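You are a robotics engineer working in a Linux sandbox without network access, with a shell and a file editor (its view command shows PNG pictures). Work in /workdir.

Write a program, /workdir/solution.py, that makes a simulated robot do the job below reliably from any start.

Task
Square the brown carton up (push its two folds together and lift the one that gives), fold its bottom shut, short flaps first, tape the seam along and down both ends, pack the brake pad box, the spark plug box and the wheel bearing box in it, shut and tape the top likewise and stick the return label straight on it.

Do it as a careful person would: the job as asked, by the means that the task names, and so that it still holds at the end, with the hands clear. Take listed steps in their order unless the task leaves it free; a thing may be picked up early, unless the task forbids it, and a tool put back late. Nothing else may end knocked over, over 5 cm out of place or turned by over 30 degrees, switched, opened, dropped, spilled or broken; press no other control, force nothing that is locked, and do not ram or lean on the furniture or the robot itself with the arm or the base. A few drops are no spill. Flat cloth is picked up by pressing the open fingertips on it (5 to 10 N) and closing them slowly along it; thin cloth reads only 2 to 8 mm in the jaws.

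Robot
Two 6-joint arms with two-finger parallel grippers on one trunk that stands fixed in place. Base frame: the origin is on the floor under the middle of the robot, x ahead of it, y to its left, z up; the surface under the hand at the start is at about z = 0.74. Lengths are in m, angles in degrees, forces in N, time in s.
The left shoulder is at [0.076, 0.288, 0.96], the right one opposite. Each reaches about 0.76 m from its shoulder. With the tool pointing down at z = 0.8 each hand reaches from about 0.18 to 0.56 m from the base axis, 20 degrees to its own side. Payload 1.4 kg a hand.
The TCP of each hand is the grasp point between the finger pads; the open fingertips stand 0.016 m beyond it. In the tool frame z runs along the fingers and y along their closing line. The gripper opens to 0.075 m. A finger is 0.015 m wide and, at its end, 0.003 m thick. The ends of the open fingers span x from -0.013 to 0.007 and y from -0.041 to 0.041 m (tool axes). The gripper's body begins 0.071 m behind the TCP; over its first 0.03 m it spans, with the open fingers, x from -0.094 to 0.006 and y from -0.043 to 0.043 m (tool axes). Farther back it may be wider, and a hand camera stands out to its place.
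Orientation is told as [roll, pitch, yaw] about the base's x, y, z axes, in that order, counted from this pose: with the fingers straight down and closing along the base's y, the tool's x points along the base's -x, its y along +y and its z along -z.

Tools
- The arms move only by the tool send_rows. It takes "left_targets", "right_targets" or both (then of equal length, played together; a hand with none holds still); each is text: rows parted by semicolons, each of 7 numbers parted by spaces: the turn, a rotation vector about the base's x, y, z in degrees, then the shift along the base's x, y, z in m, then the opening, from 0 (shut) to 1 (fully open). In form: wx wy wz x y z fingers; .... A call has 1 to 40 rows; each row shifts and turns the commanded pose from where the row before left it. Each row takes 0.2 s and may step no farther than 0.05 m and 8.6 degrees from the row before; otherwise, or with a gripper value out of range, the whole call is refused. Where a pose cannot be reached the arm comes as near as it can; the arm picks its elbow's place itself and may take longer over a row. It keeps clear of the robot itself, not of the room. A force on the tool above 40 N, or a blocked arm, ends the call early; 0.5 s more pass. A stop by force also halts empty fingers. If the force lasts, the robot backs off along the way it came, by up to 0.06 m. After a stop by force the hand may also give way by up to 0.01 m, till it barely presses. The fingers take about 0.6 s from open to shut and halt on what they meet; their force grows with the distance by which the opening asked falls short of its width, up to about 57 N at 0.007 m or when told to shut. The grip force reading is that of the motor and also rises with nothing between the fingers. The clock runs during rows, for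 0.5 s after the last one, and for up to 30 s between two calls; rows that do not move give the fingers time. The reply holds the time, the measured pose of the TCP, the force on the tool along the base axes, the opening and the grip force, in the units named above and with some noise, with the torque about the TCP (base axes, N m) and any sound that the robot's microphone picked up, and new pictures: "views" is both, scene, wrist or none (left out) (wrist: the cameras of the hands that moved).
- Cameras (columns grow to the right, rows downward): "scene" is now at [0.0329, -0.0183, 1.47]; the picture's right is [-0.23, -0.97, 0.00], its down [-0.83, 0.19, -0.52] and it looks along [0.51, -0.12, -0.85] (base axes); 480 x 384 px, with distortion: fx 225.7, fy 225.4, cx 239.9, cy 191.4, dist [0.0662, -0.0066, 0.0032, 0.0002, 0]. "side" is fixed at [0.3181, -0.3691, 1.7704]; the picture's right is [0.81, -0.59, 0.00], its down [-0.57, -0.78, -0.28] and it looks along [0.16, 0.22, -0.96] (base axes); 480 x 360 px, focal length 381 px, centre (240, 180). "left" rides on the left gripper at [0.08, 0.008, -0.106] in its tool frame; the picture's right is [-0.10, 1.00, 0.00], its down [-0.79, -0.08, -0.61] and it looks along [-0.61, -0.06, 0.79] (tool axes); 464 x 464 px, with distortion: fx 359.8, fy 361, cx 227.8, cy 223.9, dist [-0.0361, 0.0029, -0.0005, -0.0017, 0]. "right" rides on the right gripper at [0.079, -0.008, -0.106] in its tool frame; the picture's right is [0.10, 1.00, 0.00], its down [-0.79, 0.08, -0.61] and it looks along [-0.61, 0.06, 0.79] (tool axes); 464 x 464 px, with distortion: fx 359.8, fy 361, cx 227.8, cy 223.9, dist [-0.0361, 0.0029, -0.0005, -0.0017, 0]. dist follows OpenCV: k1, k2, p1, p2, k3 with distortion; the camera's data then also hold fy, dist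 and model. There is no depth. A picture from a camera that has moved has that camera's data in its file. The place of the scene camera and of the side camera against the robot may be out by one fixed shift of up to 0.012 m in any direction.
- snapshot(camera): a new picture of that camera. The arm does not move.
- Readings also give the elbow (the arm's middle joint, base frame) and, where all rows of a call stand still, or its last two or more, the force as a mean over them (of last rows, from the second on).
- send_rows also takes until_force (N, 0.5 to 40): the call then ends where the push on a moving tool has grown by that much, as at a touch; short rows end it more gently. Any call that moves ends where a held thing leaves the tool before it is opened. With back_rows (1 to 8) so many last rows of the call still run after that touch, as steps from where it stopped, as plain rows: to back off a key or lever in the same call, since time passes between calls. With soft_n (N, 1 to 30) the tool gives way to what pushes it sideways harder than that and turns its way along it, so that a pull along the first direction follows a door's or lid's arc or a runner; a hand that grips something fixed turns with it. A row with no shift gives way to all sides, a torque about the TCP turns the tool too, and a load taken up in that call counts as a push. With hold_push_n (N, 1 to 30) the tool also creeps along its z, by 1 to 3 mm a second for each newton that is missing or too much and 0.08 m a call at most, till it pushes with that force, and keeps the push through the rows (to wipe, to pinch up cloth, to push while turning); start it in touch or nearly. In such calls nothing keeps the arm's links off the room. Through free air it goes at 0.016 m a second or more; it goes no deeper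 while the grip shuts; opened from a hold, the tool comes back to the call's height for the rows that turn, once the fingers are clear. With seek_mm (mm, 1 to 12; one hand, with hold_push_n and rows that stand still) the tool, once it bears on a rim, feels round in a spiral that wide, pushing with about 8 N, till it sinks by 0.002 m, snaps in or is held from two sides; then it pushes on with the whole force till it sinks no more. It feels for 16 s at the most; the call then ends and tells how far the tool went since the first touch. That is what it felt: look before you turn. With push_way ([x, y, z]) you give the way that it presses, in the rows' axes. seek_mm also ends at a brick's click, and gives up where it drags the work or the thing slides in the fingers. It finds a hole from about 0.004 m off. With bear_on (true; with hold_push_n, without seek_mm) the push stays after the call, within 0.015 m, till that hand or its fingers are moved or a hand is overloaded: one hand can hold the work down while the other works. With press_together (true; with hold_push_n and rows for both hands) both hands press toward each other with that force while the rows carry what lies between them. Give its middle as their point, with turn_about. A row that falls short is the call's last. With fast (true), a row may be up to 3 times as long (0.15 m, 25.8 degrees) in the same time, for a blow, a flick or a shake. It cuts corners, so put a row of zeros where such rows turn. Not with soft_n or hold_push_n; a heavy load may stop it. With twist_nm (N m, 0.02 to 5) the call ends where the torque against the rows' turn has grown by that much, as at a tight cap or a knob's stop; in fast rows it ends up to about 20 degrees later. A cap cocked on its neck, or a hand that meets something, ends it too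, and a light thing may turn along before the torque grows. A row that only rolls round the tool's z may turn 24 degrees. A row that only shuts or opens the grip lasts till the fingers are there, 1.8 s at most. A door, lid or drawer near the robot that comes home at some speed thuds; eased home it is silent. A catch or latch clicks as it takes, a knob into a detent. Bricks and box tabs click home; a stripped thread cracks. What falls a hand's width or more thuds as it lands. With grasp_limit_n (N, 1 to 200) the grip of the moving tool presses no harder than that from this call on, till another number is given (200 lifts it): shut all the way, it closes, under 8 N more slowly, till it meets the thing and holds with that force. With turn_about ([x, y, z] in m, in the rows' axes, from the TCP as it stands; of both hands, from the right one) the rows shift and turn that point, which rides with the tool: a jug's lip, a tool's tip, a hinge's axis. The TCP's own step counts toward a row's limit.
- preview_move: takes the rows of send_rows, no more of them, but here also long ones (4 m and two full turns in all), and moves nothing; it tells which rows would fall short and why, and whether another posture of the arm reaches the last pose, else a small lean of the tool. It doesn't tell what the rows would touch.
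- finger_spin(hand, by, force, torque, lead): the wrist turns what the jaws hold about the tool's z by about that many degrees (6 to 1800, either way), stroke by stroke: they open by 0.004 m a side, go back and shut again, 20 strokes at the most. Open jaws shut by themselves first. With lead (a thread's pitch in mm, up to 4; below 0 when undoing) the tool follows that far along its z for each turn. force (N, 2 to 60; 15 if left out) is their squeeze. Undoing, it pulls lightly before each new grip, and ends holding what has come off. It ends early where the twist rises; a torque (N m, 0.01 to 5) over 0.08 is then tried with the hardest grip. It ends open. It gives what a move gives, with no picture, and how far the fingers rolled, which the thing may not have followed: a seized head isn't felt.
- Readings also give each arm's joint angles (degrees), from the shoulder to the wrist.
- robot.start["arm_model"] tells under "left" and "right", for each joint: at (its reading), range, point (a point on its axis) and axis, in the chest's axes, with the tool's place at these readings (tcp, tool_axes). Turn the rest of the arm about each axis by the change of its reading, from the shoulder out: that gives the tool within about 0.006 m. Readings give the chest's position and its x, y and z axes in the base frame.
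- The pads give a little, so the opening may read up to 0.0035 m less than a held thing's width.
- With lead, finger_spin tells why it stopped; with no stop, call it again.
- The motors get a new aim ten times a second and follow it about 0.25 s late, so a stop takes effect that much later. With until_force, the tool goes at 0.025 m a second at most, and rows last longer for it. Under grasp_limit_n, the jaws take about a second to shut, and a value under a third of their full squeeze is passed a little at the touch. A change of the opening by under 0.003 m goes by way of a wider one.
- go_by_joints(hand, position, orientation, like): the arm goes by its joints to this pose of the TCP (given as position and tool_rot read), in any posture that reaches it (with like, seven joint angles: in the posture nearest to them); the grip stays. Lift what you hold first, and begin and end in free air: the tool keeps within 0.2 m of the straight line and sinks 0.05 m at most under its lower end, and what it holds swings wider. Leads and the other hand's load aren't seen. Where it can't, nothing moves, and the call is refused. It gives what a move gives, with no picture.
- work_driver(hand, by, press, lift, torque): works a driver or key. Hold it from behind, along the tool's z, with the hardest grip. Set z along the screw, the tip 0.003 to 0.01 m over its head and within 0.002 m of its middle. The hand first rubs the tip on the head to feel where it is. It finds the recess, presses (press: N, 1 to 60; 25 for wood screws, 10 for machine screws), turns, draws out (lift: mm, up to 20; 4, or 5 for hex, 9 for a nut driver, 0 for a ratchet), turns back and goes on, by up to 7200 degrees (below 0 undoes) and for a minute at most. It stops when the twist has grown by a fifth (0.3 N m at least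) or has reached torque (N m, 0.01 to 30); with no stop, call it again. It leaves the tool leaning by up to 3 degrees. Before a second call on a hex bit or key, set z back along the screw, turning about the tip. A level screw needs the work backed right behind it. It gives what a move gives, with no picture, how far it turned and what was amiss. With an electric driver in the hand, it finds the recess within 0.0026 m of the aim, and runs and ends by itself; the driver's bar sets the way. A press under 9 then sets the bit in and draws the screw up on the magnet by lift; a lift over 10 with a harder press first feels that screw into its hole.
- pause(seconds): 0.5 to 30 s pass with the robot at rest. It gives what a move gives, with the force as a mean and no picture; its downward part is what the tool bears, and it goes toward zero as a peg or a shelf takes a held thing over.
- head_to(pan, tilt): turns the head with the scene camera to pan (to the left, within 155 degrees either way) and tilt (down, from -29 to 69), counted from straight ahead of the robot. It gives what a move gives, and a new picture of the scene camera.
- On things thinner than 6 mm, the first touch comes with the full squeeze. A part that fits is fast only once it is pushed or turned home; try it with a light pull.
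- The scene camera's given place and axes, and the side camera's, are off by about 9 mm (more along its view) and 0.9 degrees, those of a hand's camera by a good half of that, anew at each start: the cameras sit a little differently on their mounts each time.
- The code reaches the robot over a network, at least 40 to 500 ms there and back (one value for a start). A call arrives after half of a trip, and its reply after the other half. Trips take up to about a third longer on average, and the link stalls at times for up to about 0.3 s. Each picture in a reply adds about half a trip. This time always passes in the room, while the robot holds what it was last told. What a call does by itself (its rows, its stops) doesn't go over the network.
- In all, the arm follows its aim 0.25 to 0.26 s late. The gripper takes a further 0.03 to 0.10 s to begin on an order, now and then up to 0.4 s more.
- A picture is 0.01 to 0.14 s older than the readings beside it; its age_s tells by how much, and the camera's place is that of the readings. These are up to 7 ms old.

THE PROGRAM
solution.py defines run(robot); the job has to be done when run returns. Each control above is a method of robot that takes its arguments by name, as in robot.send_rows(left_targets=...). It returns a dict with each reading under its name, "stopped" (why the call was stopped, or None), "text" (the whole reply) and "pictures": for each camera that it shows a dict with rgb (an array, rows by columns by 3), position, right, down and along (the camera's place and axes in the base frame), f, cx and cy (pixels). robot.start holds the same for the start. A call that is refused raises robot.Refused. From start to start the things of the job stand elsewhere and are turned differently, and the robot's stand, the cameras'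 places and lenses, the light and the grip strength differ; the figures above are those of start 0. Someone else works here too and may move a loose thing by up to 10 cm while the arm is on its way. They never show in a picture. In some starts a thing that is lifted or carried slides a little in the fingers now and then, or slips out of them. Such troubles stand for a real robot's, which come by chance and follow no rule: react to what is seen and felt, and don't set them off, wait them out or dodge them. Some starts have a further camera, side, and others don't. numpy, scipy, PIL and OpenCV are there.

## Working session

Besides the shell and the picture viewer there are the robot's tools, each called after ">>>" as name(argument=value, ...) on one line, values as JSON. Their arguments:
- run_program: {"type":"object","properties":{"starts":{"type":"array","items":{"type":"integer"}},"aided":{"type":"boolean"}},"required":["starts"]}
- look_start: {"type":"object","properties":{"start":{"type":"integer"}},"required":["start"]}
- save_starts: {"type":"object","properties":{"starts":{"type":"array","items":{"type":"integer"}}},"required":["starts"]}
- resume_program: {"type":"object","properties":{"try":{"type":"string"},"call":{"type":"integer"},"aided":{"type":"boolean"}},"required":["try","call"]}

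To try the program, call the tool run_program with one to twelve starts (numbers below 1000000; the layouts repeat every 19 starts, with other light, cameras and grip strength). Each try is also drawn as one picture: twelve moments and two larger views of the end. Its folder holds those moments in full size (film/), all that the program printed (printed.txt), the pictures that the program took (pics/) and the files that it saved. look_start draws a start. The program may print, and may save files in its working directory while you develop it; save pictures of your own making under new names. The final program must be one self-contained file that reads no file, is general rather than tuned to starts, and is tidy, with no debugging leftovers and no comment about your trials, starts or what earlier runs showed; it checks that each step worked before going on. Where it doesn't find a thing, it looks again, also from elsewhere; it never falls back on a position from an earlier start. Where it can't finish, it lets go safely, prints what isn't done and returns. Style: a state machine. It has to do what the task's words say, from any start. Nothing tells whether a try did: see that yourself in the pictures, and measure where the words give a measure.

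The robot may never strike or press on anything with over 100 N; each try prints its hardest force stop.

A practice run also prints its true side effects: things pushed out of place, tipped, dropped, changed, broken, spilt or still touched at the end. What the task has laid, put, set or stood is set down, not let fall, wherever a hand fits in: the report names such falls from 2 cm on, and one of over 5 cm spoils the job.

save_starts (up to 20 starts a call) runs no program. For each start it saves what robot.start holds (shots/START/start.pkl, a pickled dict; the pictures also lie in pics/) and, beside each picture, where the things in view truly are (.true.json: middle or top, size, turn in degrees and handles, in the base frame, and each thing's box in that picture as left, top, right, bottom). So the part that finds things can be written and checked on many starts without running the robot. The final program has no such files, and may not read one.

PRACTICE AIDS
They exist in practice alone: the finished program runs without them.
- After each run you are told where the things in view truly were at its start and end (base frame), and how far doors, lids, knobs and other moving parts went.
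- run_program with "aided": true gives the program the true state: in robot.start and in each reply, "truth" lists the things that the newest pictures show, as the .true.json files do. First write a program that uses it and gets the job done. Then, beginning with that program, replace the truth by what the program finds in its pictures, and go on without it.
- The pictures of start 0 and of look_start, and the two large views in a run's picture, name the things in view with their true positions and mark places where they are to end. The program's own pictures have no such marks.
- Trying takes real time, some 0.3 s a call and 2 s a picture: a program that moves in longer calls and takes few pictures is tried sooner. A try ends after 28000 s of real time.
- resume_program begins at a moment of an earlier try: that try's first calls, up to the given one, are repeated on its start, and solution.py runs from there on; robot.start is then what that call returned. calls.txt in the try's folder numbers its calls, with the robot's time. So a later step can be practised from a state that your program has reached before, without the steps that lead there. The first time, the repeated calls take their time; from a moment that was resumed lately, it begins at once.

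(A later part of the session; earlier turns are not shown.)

```bash
cd /workdir; ls; wc src/*; ls runs | tail -15; cat dev/j.sh
```

```text
dev
pics
runs
shots
solution.py
src
src_098
start0
v
   225   1387   9810 src/a_geo.py
   279   1813  14960 src/b_body.py
   212   1569  10545 src/c_model.py
   365   2485  21245 src/d_eyes.py
   207   1513  11760 src/d_view.py
   941   6706  57641 src/e_job.py
  2229  15473 125961 total
100_start4
100_start5
100_start7
101_start19
101_start20
101_start22
101_start23
101_start24
101_start25
101_start26
101_start27
101_start28
101_start31
101_start35
101_start37
#!/bin/bash
# j.sh TRY CALL [STOP states] | j.sh - START [STOP]; PY="python appended", job state = last mark <= CALL
cd /workdir; t=$1; c=$2; echo "STOP='''$3'''.split()" > /tmp/st.py
if [ $t = - ]; then a=$c; else python3 dev/st.py $t $c >> /tmp/st.py; a="$t $c"
python3 -c "
import pickle,glob;print('JOB=%r'%[m for m in pickle.load(open(glob.glob('runs/${t}*/marks.pkl')[0],'rb')) if m['n']<=$c][-1])" >> /tmp/st.py; fi
echo "STEP=[]; CAMS='side'; $PY" > /tmp/e.py
cat src/a_geo.py src/b_body.py src/c_model.py src/d_view.py src/d_eyes.py src/e_job.py dev/hook.py /tmp/st.py dev/jhook.py /tmp/e.py dev/xroute.py dev/xstep.py $EXTRA > solution.py
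python3 -m pyflakes solution.py 2>/dev/null | grep -i undefined
python3 -c "compile(open('solution.py').read(),'s','exec')"
```

```bash
cd /workdir; head -c 29000 src/e_job.py
```

```text
# ---------------------------------------------------------------- the job

PARKED = {h: (vec(0.17, 0.55 * SIDE[h], 1.02), tool(0, -15, 60 * SIDE[h])) for h in HANDS}
WORK_PLACES = {'short flaps': (-0.13, 84), 'long flaps': (-0.18, 64), 'turning': (-0.15, 90), 'packing': (-0.085, 92)}
TAPING_PLACES = np.array([(0.34, -0.21, 120), (0.37, -0.205, 124), (0.4, -0.185, 130), (0.43, -0.17, 132), (0.46, -0.15, 134)])
LABEL_LANE = -0.042
FLEX, PINNING, BOX_WEIGHT = 0.00033, 22.0, 2.0
PACKING_LEAN, BOX_LEANS, ENOUGH = 32, (20, 10, 32, 0, 42, -10, -20, -32), 0.4
MOST_VISITS, MOST_FAILURES = 40, 6
BERTHS = {'spark': (-0.04, 0, -22), 'brake': (0.026, 0, 14), 'bearing': (0.015, 0.034, 8)}


class Job:
    """The state machine. Each state is a method that returns the name of the next one."""

    def __init__(self, body, eyes):
        self.body, self.eyes = body, eyes
        self.things, self.gun, self.gun_home, self.work_x, self.places = {}, None, None, None, {}
        self.blank, self.carton, self.face = None, None, 'bottom'
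        self.grasp, self.gun_place, self.held, self.pinch, self.lag = None, None, None, None, np.zeros(6)
        self.failures, self.visits, self.interrupted = Counter(), Counter(), None

    # ------------------------------------------------------------ helpers

    def obstacles(self, without=()):
        """Blocks for all but the carton."""
        blocks = [block for name, block in self.things.items() if name not in without]
        return blocks + (gun_blocks(self.gun) if self.gun and 'gun' not in without else [])

    def bulk(self):
        """One block round the carton."""
        return self.carton.hull() if self.carton else blank_block(self.blank)

    def everything(self):
        own = self.carton.blocks(hollow=True) if self.carton else [blank_block(self.blank)] if self.blank else []
        return self.obstacles() + own

    def room_at(self, spots, spheres):
        """For each spot, the least gap between the things on the table and these spheres when shifted there."""
        return np.min([distance_to(spots[:, None] + spheres[:, :3], block) - spheres[:, 3] for block in self.obstacles()], axis=(0, 2))

    def park(self):
        self.body.bring(PARKED, self.everything())

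    def see_all(self):
        eyes, view, ahead = self.eyes, self.eyes.look(), vec(0.5, -0.2, TABLE)
        eyes.find_table(view)
        self.things['stand'] = self.seek(eyes.stand, ahead, view)
        self.blank = self.seek(eyes.flat_blank, ahead, view)
        self.things['feeder'] = self.seek(eyes.feeder, ahead + 0.3 * Y, view)
        self.things.update({name: self.seek(partial(eyes.box, name=name), ahead + 0.3 * Y, view) for name in BOXES})
        self.gun = self.seek(eyes.gun, ahead - 0.35 * Y, view)

    def seek(self, find, near, view=None):
        """What find makes of the head's usual view or, failing that, of views by the hands and with the head turned."""
        hands, failure = sorted(HANDS, key=lambda h: -SIDE[h] * (near[1] + 0.15)), None
        looks = [lambda: view or self.eyes.look(), *(partial(self.look_at, h, near * (1, 1, 0) + TABLE * Z, -Z, 0.4) for h in hands),
                 *(partial(self.eyes.look, gaze=gaze) for gaze in OTHER_GAZES)]
        for look in looks:
            try:
                return find(look())
            except (Unseen, NoWay) as trouble:
                failure = failure or trouble
            finally:
                self.park()
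        raise failure

    def overview(self, handled=None):
        """A picture of the table without the arms, after which the loose things are known in their present places."""
        self.park()
        eyes, view = self.eyes, self.eyes.look(screens=self.carton.blocks() if self.carton else ())
        for name, block in self.things.items():
            if name == handled or name != 'stand' and eyes.has_left(view, [block._replace(half=0.9 * block.half)]):
                self.things[name] = self.seek(eyes.feeder if name == 'feeder' else partial(eyes.box, name=name), block.centre, view)
        if self.gun and (handled == 'gun' or eyes.has_left(view, disc(*self.gun, 0.045, 0.02, 8) + [gun_handle(self.gun)])):
            self.gun = self.seek(eyes.gun, self.gun[0], view)
        view.screens = [DECK, *self.obstacles()]
        return view

    def see_blank(self):
        self.blank = self.seek(partial(self.eyes.blank, guess=self.blank), self.bulk().centre, self.overview())
        return self.blank

    def see_carton(self):
        self.carton = self.seek(partial(self.eyes.carton, guess=self.carton), self.carton.centre, self.overview())
        return self.carton

    def approach(self, poses, watched=None):
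        """Bring the hands up to the carton or another thing, and make sure that it has stayed in its place meanwhile."""
        self.body.bring(poses, self.everything())
        if self.eyes.has_left(self.eyes.look(), watched or ([self.carton.trunk()] if self.carton else blank_plates(self.blank))):
            raise Trouble('the thing that the hands came for has been moved')

    def drag(self, ways, axes, watched=None):
        """Press the fingertips on a thing and draw it along their ways, pulling the harder the more they lag."""
        body, pull = self.body, {h: 0 * Z for h in ways}

        def pressing(k, force, height=0.0):
            return {h: (*body.bearing(h, ways[h][k] + height * Z, axes[h], pull[h] - force * Z), 0) for h in ways}

        self.approach(pressing(0, 0, 0.04), watched)
        body.track([pressing(0, 0, 0.025), pressing(0, 0, 0.015)], step=0.015)
        body.follow(pressing(0, 7), step=0.012)
        ways, last = {h: way + (body.tip(h) - way[0]) * (1, 1, 0) for h, way in ways.items()}, len(ways[min(ways)]) - 1
        for k in [*range(1, last), *[last] * 4]:
            body.follow(pressing(k, 7), step=0.015)
            misses = {h: (ways[h][k] - body.tip(h)) * (1, 1, 0) for h in ways}
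            if k == last and max(map(np.linalg.norm, misses.values())) < 0.006:
                break
            pull = {h: np.clip(pull[h] + 70 * misses[h], -8, 8) for h in ways}
        ways, pull = {h: [ways[h][last] - misses[h]] for h in ways}, {h: 0 * Z for h in ways}
        body.follow(side_by_side([pressing(0, 4), pressing(0, 0, 0.05)]), step=0.02)

    def loosen(self, h, blocks, top, worth):
        """Draw a thing that a hand cannot grasp to where it can. top is a spot on it, and worth rates each shift."""
        others = [block for block in self.everything() if not any(np.array_equal(block.centre, own.centre) for own in blocks)]
        rim, plans = np.vstack([outline(block) * (1, 1, 0) + (TABLE + 0.005) * Z for block in blocks]), []

        def room(shift):
            return min(self.eyes.within_table(rim[::4] + shift).min(), *(distance_to(rim + shift, block).min() for block in others))

        for shift in [far * yawed(angle)[:, 0] for far in (0.035, 0.06, 0.09) for angle in range(0, 360, 30)]:
            lack = min(room(k * shift) - min(room(0 * shift) + 0.01 * k, 0.01) for k in (0.3, 0.6, 1))
            plans.append((min(worth(shift), 0.8) + 100 * min(lack, 0) - 3 * np.linalg.norm(shift), shift))
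        shift = max(plans, key=lambda plan: plan[0])[1]
        print('   loosen', top.round(3), shift.round(3), max(plan[0] for plan in plans))  # DEV
        way = top + np.linspace(0, 1, 5)[:, None] * shift
        options = leanings((15, 30, 45, 60), range(-150, 181, 30), (0, 45, -45, 90, -90))
        self.drag({h: way}, {h: self.best_axes(h, options, way[::2], others)}, [block._replace(half=0.8 * block.half) for block in blocks])

    def look_at(self, h, target, way, distance):
        """A view of a point by a hand's camera, as nearly along a way as the arm allows."""
        p, R, sight = self.eyes.aims(h, target[None], distance, self.everything())
        for k in np.argsort(-sight @ unit(way))[:4]:
            with suppress(NoWay):
                self.body.bring({h: (p[k], R[k], 1.0)}, self.everything())
                return self.eyes.look(h)
        raise NoWay('the %s camera cannot be brought there' % h)

    def place(self, where):
        """The carton as near to a working place as the things on the table let it be."""
        x, y, toward = self.places[where]
        spots = np.array([vec(x + dx, y + dy, TABLE + 0.01) for dx in np.arange(-0.02, 0.04, 0.01) for dy in np.arange(-0.15, 0.04, 0.01)])
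        half = vec(LENGTH / 2 + 0.01, WIDTH / 2 + (0.03 if toward < 100 else 0), 0)
        room = self.room_at(spots, np.c_[outline(Block(0 * Z, yawed(toward), half)), np.zeros(80)])
        spot = spots[np.argmax(np.minimum(room, 0.025) - 0.1 * np.linalg.norm(spots[:, :2] - (x, y), axis=1))]
        return self.carton.settled(*spot[:2], yawed(toward))

    def is_at(self, where, reach, degrees):
        goal = self.place(where)
        return (np.linalg.norm((goal.centre - self.carton.centre)[:2]) < reach
                and abs(wrap(heading(self.carton.axes[:, 0]) - self.places[where][2])) < degrees)

    def best_axes(self, h, options, tips, blocks, opening=0):
        """The first of these tool axes that leaves about the most room with the fingertips at each of the tips."""
        R = np.repeat(options[:, None], len(tips), 1)
        worth = self.body.worth(h, behind(np.array(tips), R), R, [blocks] * len(tips), opening)
        return options[np.argmax(worth > worth.max() - 0.1)]

    def hover(self, h, poses, opening):
        """Bring a hand to the first of these poses that leaves about the most room."""
        worth = self.body.worth(h, *stacked([[pose] for pose in poses]), [self.everything()], opening, margin=0.01)
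        self.body.bring({h: (*poses[np.argmax(worth > worth.max() - 0.1)], opening)}, self.everything())

    def clasp(self, h, way, spot, openings):
        """The best way for a hand to bear on its end wall all along a way: its worth, tool axes in the carton's, and opening.

        Two fingertips across the wall keep the carton from turning and shearing; shut fingers reach farther round.
        """
        gaps, way = [0.008] * len(way) + [0.035] * 2, [*way, way[0], way[-1]]
        tips, found = np.array([pose.at(*spot + SIDE[h] * (LENGTH / 2 + gap) * X) for pose, gap in zip(way, gaps)]), []
        for opening in openings:
            options, liking = [], []
            for slant in np.radians((25, 33, 41, 50) if opening else (36, 45, 55, 62, 68)):
                for around in np.radians(np.arange(0, 360, 10)):
                    lean = vec(0, math.cos(around), math.sin(around))
                    z = -SIDE[h] * X * math.cos(slant) - lean * math.sin(slant)
                    for flat in (np.cross(X, lean), np.cross(lean, X)):
                        options.append(np.column_stack([np.cross(flat, z), flat, z] if opening else [flat, np.cross(z, flat), z]))
                        liking.append(0.3 + 0.3 * abs(lean[2]) if opening else 0)
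            R = np.array([[pose.axes @ option for pose in way] for option in options])
            worth = self.body.worth(h, behind(tips, R), R, [self.obstacles() + pose.blocks() for pose in way], opening, margin=0.01)
            worth = np.minimum(worth, 0.8) + liking
            found.append((worth.max(), options[np.argmax(worth)], opening))
        return max(found, key=lambda option: option[0])

    def carry(self, goal, squeeze=9.0):
        """Clasp the carton by its end walls and set it down at goal.

        To tip it, the hands clasp it near the side that has to come up, so that its weight swings it round.
        """
        body, start, plans = self.body, self.carton, []
        tipping = abs(goal.axes[2] @ start.axes[2]) < 0.5
        spot = 0.058 * goal.axes[2] + 0.012 * Z if tipping else 0 * Z
        for short in (0, 12, 24) if tipping else (0,):
            way = start.way_to(goal.moved(goal.centre, goal.axes @ turn(-short * X)), 6, 0.002)
            found = {h: self.clasp(h, way, spot, (0,) if tipping else (0.65, 0)) for h in HANDS}
            plans.append((min(option[0] for option in found.values()) - short / 60, way, found))
            if plans[-1][0] > 0.7:
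                break
        worth, way, found = max(plans, key=lambda plan: plan[0])
        print('   clasp', round(worth, 2), [(found[h][1][:, 2].round(2), found[h][2]) for h in HANDS], turn_of(way[-1].axes @ goal.axes.T).round())  # DEV
        if worth < -0.5:
            raise NoWay('the hands have no room to clasp the carton')

        def holding(pose, force=0.0, gap=0.0, weight=0.0, axes=None):
            return {h: (*body.bearing(h, pose.at(*spot + SIDE[h] * (LENGTH / 2 + 0.005 + gap) * X), (pose.axes if axes is None else axes) @ found[h][1],
                                      weight * Z - SIDE[h] * force * pose.axes[:, 0]), found[h][2]) for h in HANDS}

        self.approach(holding(start, gap=0.03))
        body.track([holding(start, gap=0.02), holding(start, gap=0.012)], step=0.015)
        body.follow(holding(start, squeeze), step=0.012, swing=3, rest=1)
        self.carton, down, last = goal, goal.moved(goal.centre - 0.005 * Z, goal.axes), way[-1].axes
        body.follow(side_by_side([holding(pose, squeeze, weight=1.0) for pose in way[1:-1]]), step=0.02, swing=5)
        body.follow(holding(down, squeeze, axes=last), step=0.008, swing=3)
        body.follow(side_by_side([holding(down, axes=last), holding(down, gap=0.03, axes=last)]), step=0.012, swing=3)

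    def carry_by_flap(self, goal):
        """Take the empty carton to goal by a long flap, for a clasp would crush it while both ends are open.

        In a tipping, its low edge trails on the table and the flap bends, so that the hand need not turn as far.
        """
        body, tipping = self.body, self.carton.axes[2, 2] < 0.5
        if not tipping:
            aim = goal.moved(goal.centre + np.clip(goal.centre - self.carton.centre, -0.018, 0.018) * (1, 1, 0), goal.axes)
        else:
            trailing = goal.moved(goal.centre + (0.042 if goal.legs else 0.012) * goal.axes[:, 1] - 0.01 * Y, yawed(-7 * goal.legs) @ goal.axes)
            edge, back = vec(*trailing.at(0, WIDTH / 2, 0)[:2], TABLE), turn(-11 * trailing.axes[:, 0])
            aim = goal.moved(edge + back @ (trailing.centre - edge), back @ trailing.axes)
        way = self.carton.way_to(aim, 6, 0.003)[1:-1]

        def pinching(pose, grip, share, depth=0.035, bent=True):
            h, i, slant, station, bend = grip
            radial, normal = pose.flap_axes(i, (bend + 7) * share - bend if tipping else 0)
            z = -SIDE[h] * pose.axes[:, 0] * math.sin(math.radians(slant)) - radial * math.cos(math.radians(slant))
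            y = normal * SIDE[h] * (1 if i == 3 else -1)
            R = np.column_stack([np.cross(y, z), y, z])
            reach = (FLAP - depth) * (radial if bent else pose.axes[:, 2])
            return behind(pose.hinge(i)[0] + SIDE[h] * station * pose.axes[:, 0] + reach, R), R

        plans = []
        for h in HANDS:
            grips = [(h, i, slant, station, bend) for bend in ((18, 28) if tipping else (0,)) for station in (0.02, 0.05)
                     for i in ((3,) if tipping else (2, 3)) for slant in (30, 40, 20, 50, 0)]
            paths = [[pinching(pose, grip, k / 5) for k, pose in enumerate(way)] for grip in grips]
            worth = body.worth(h, *stacked(paths), [self.obstacles() + pose.blocks(without=(2, 3)) for pose in way], 0.5, [body.aim[OTHER[h]]] * len(way), 0.01)
            best = np.argmax(worth > worth.max() - 0.15)
            plans.append((worth[best] - grips[best][4] / 100, grips[best], paths[best]))
        worth, grip, path = max(plans, key=lambda plan: plan[0])
        print('   pinch', grip, round(worth, 2))  # DEV
        if worth < -0.3:
            raise NoWay('the hands have no room at the long flaps')
        h = grip[0]
        self.approach({h: (*pinching(way[0], grip, 0, -0.025, False), 0.9)})
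        body.track([{h: pinching(way[0], grip, 0, depth, False)} for depth in (-0.01, 0.015, 0.035)], step=0.02)
        body.grip(h, 0, grasp_limit_n=30)
        if body.width(h) < 0.0008:
            raise Trouble('the hand missed the flap')
        self.carton = goal
        body.follow({h: path[1:]}, step=0.02, swing=5)
        body.track([{h: (path[-1][0] - 0.006 * Z, path[-1][1])}] * 2, step=0.008)
        body.grip(h, 0.9, grasp_limit_n=200)
        R = path[-1][1]
        body.follow({h: [(behind(goal.hinge(grip[1])[0] + (FLAP - depth) * Z + SIDE[h] * grip[3] * goal.axes[:, 0], R), R) for depth in (0.025, -0.03)]}, step=0.012)

    def shift_carton(self, where, state):
        if self.face == 'bottom' and max(self.carton.flaps[:2]) < 80:
            self.carry_by_flap(self.place(where))
        else:
            self.carry(self.place(where))
        self.see_carton()
        return state

    # ------------------------------------------------------------ states: squaring

    def survey(self):
        """Look at the table, then show the flat carton to the hands' cameras so that the arms and all cameras agree."""
        body, eyes = self.body, self.eyes
        self.park()
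        for h in HANDS:
            body.settle(h)
        self.see_all()
        views = []
        for h in HANDS:
            for pose in eyes.calibration_poses(h, self.blank, self.everything()):
                body.bring({h: pose}, self.everything())
                views.append(eyes.look(h, self.obstacles()))
            self.park()
        scene = eyes.look()
        if np.linalg.norm(eyes.flat_blank(scene).fold - self.blank.fold) > 0.006:
            raise Trouble('the flat carton was moved')
        eyes.calibrate(views, scene, self.blank)
        self.see_all()
        self.plan_places()
        return 'clear'

    def plan_places(self):
        """Choose where the carton is worked on: on the table, and with room for the tape gun before the leaflet's stand."""
        table, stand = self.eyes.table[:, 0], self.things['stand']
        edge = float(table[np.abs(table[:, 1]) < 0.7, 0].min())
        self.work_x = float(np.clip(edge + 0.12, 0.39, 0.43))
        while self.work_x > edge + 0.1 and distance_to(vec(self.work_x + 0.13, -0.25, 0.76), stand) < 0.04:
            self.work_x -= 0.01
        self.places = {name: (max(self.work_x - 0.03, 0.38) if name == 'packing' else self.work_x, *place) for name, place in WORK_PLACES.items()}
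        for x in np.arange(np.clip(edge + 0.135, 0.405, 0.45), 0.335, -0.005):
            place = self.places['taping'] = [float(np.interp(x, TAPING_PLACES[:, 0], column)) for column in TAPING_PLACES.T]
            hub, axes = self.gun_at(-0.17, -0.05, -20, Carton(vec(*place[:2], TABLE + HEIGHT / 2), yawed(place[2])))
            if (distance_to(hub + GUN_SPHERES[:, :3] @ axes.T, stand) - GUN_SPHERES[:, 3]).min() > 0.03:
                break

    def work_area(self, right=0.6, left=0.045):
        return Block(vec(self.work_x, (left - right) / 2, TABLE), np.eye(3), vec(0.14, (left + right) / 2, 0.19))

    def clear(self):
        """Set the tape gun farther to the right and the boxes farther to the left, if they lie in the way of the work."""
        if self.visits['clear'] > 9:
            return 'straighten'
        if min(distance_to(outline(block), self.work_area(0.48)).min() for block in gun_blocks(self.gun)) < 0:
            self.move_gun(self.gun_rest())
            self.see_gun()
            return 'clear'
        names = [name for name in BOXES if distance_to(outline(self.things[name]), self.work_area()).min() < 0]
        names = names or [name for name in BOXES if self.reach_for(name, [PACKING_LEAN], [self.work_area(left=0.02)])[0] < ENOUGH]
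        if not names:
            return 'straighten'
        self.free_box(max(names, key=lambda name: self.reach_for(name, BOX_LEANS)[0]))
        return 'clear'

    def straighten(self):
        """Drag the flat carton under two fingertips until its folds lie left and right, with room for the hands."""
        body, blank = self.body, self.blank
        middle, error = blank_block(blank).centre, wrap(90 - heading(blank.axes[:, 0]))
        spots = np.array([vec(self.work_x + x, y, middle[2]) for x in np.arange(-0.03, 0.07, 0.01) for y in np.arange(-0.38, -0.13, 0.01)])

        def room(spots, swing, hands=()):
            axes, cover = yawed(swing) @ blank.axes, hand_spheres(0)
            spheres = [np.c_[outline(Block(0 * Z, axes, blank_block(blank).half)), np.zeros(80)]]
            for h in hands:
                R = axes @ yawed(-90) @ tool(-21 if h == 'left' else 8, -10, 0)
                spheres.append(np.c_[behind(0.225 * SIDE[h] * axes[:, 0], R) + cover[:, :3] @ R.T, cover[:, 3]])
            return self.room_at(spots, np.vstack(spheres))

        def rating(spots, swing):
            return np.minimum(room(spots, swing, HANDS), 0.02) - 0.12 * np.abs(spots - (self.work_x + 0.02, -0.2, middle[2])) @ (1, 0.4, 0)

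        ratings, present, plans = rating(spots, error), min(room(middle[None], 0)[0], 0.012), []
        if blank.angle > 12 or abs(error) < 8 and rating(middle[None], 0)[0] > ratings.max() - 0.009 - 0.002 * self.visits['straighten']:
            return 'square'
        for swing in np.clip(error, -32, 32) * vec(1, 0.5, 0):
            way = np.min([room(middle + k * (spots - middle), k * swing) - min(present + 0.02 * k, 0.012) for k in (0.1, 0.25, 0.5, 0.75, 1)], axis=0)
            merits = ratings + 4 * np.minimum(way, 0) + 0.002 * abs(swing)
            plans.append((merits.max(), swing, spots[np.argmax(merits)]))
        _, swing, goal = max(plans, key=lambda plan: plan[0])
        print('   drag', middle[:2].round(3), round(error), '->', goal[:2].round(3), round(swing), round(_, 3))  # DEV

        ways = {h: np.array([vec(*(middle + k * (goal - middle))[:2], TABLE + 0.01) + yawed(swing * (k - 0.5)) @ (0.1 * SIDE[h] * Y)
                             for k in np.linspace(0, 1, 7)]) for h in HANDS}
        options = {h: leanings((25, 35, 48), 10 - SIDE[h] * vec(50, 25, 75), (0, 45, -45, 90, -90)) for h in HANDS}
        self.drag(ways, {h: self.best_axes(h, options[h], ways[h][::3], self.obstacles()) for h in HANDS})
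        self.blank = Blank(goal + yawed(swing) @ (blank.fold - middle), yawed(swing) @ blank.axes, blank.angle)
        self.see_blank()
        return 'straighten'

    def square(self):
        """Push the folds together, lift the right one, and bend the walls past square so that they spring back to it."""
        body, blank = self.body, self.blank
        frame, fold, first = blank.axes @ yawed(-90), blank.fold, blank.angle if blank.angle > 12 else 0
        squeeze = min(24 + 2 * self.failures['square'], 29)

        def holding(angle, push, gap=0.0, height=0.0, down=0.0, slid=0.0):
            a, radius = math.radians(angle), np.interp(angle, [0, 25, 60, 100], [0.171, 0.168, 0.158, 0.148])
            origin, floating, gap = fold - slid * blank.axes[:, 0], height > 0 or slid > 0, gap - FLEX * push
            chord = vec(0, LENGTH + WIDTH * math.cos(a), -WIDTH * math.sin(a))
            right = origin + frame @ vec(0, -LENGTH - radius * math.cos(a) - gap, radius * math.sin(a) + height - 0.004)
            left = origin + frame @ vec(0, 0.004 + gap, height + (0.012 if slid else -0.002))
            force = push * unit(chord) * (1, 1, angle > 24) - down * Z
            roll = np.interp(angle, [65, 95, 120], [21, 42, 60]), np.interp(angle, [12, 30, 80], [6, 14, 28])
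            return {'left': (*body.bearing('left', left, frame @ tool(-roll[0], -10, 0), frame @ vec(0, -0.95 * force[1], -(4 + down) * (not floating))), 0),
                    'right': (*body.bearing('right', right, frame @ tool(roll[1], -10, 0), frame @ force), 0)}

        def span():
            return np.linalg.norm(body.tip('left') - body.tip('right')) + FLEX * (body.force('left') - body.force('right')) @ blank.axes[:, 0]

        self.approach(holding(first, 0, 0.018, 0.05))
        body.follow(holding(first, 0, 0.018, down=2), step=0.01)
        fold = fold + blank.axes[:, 0] * ((body.tip('left') - fold) @ blank.axes[:, 0] - 0.004)
        body.follow({'right': [holding(first, push, down=1)['right'] for push in (0, 5)]}, step=0.008, swing=3)
        if not first:
            body.follow(holding(0, 11, down=2), step=0.008, swing=3)
            if span() < LENGTH + WIDTH - 0.02:
                raise Trouble('a fingertip slid over its fold')
            body.follow(holding(0, squeeze, down=1), step=0.008, swing=3, rest=1)
            flat = span()
            lifting = ((6, squeeze), (12, squeeze), (18, squeeze - 3), (24, 17), (30, 14))
            body.follow(side_by_side([holding(*way) for way in lifting]), step=0.006, swing=3, rest=1)
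            if span() > flat - 0.005:
                body.follow(side_by_side([holding(*way) for way in ((18, 12), (8, 9), (3, 3), (2, 0, 0.015))]), step=0.012, swing=3)
                raise Trouble('the fold does not give')
        pushes = {18: 18, 24: 16, 30: 14, 37: 11, 45: 9, 55: 7, 68: 5}
        body.follow(side_by_side([holding(angle, push) for angle, push in pushes.items() if angle > min(first or 30, 60)]), step=0.007, swing=3)
        way = [holding(68, 4.5, slid=slid) for slid in (0.001, 0.06, 0.12)]
        way += [holding(angle, 3, slid=0.12) for angle in (80, 90, 100, 110, 120)]
        body.follow(side_by_side(way), step=0.008, swing=3)
        fold, hinge = (fold - (0.12 + k) * blank.axes[:, 0] for k in (0, LENGTH))
        body.shift({'left': 0.13 * blank.axes[:, 0] + 0.07 * Z}, step=0.015)

        def bending(angle, force):
            a = math.radians(angle)
            tip = hinge + frame @ vec(0, 0.025, 0) + frame @ vec(0, -math.cos(a), math.sin(a)) * 0.14
            return body.bearing('right', tip, frame @ tool(25, -10, 0), frame @ vec(0, 0.3, -1) * force)

        body.follow({'right': [bending(125, 1), bending(135, 4), bending(140, 8)]}, step=0.008, swing=3, rest=8)
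        body.follow({'right': [bending(angle, 0) for angle in (130, 115, 100, 85, 70)]}, step=0.012, swing=3)
        self.blank = Blank(fold + 0.03 * blank.axes[:, 0], blank.axes, 86)
        return 'stand_up' if abs(self.see_blank().angle - 90) < 14 else 'straighten'

    def stand_up(self):
        blank = self.blank
        middle = blank_block(blank).centre
        self.carton = Carton(middle, blank.axes @ turn(-90 * X)).settled(*middle[:2], blank.axes @ turn(-90 * X))
        self.carry_by_flap(self.place('short flaps'))
        self.see_carton()
        return 'fold_short'

    # ------------------------------------------------------------ states: shutting

    def fold_short(self):
        """Fold the short flaps in, and on past level where there is room, so that they stay down."""
        if not self.is_at('short flaps', 0.03, 8):
            return self.shift_carton('short flaps', 'fold_short')
        body, carton = self.body, self.carton
        first, last = carton.flaps[:2], (175, 175 if self.face == 'bottom' else 108)

        def folding(angle, force=0.0, gap=0.0, back=False):
            poses = {}
            for i, h in enumerate(HANDS):
                a = np.clip(angle, 0.59 * (last[i] - 12) - 5 if back else first[i], last[i])
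                R = turn(-carton.axes[:, 0] * np.interp(a, [20, 70, 120, 170], [10, 3, 3, 10]))
                R = R @ carton.end_on(i, np.interp(a, [60, 110, 160, 175], [45, 35, 14, 4]))
                normal = carton.flap_axes(i, a)[1]
                tip = carton.touching(i, a, R, np.interp(a, [60, 140], [0.058, 0.05]), -0.008) + gap * normal
                poses[h] = (*body.bearing(h, tip, R, -force * normal), 0.6)
            return poses

        self.approach(folding(0, gap=0.025))
        body.track([folding(0, gap=0.012), folding(0, gap=0.004)], step=0.012)
        for angles in ((10, 21, 32), range(43, 100, 11), range(109, 181, 11)):
            body.follow(side_by_side([folding(a, np.interp(a, [0, 30, 150], [2, 4.5, 6])) for a in angles]), step=0.012, swing=4, rest=1)
            if body.lags(folding(angles[-1]), 0.022):
                body.follow(folding(0, gap=0.025), step=0.015)
                raise Trouble('a short flap does not go in')
        body.follow(side_by_side([folding(a, back=True) for a in (165, 145, 120, 95, 70, 50)] + [folding(50, gap=0.03, back=True)]), step=0.015)
        carton.flaps[:2] = [0.59 * (a - 12) for a in last]
        flaps = self.see_carton().flaps
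        return 'fold_long' if flaps[0] > 75 and flaps[1] > 42 else 'fold_short'

    def fold_long(self):
        """Fold the near flap with the left hand, then the far one with the right.

        Meanwhile the other hand keeps a flap down with one finger and backs the wall with the other.
        """
        if not self.is_at('long flaps', 0.03, 8):
            return self.shift_carton('long flaps', 'fold_long')
        body, carton = self.body, self.carton
        along, across = carton.axes.T[:2]
        job = {'left': (2, turn(-25 * along) @ carton.end_on(0, 30), -0.012, 1), 'right': (3, leaning(heading(along) + 10, 48, -20), -0.04, 0
```

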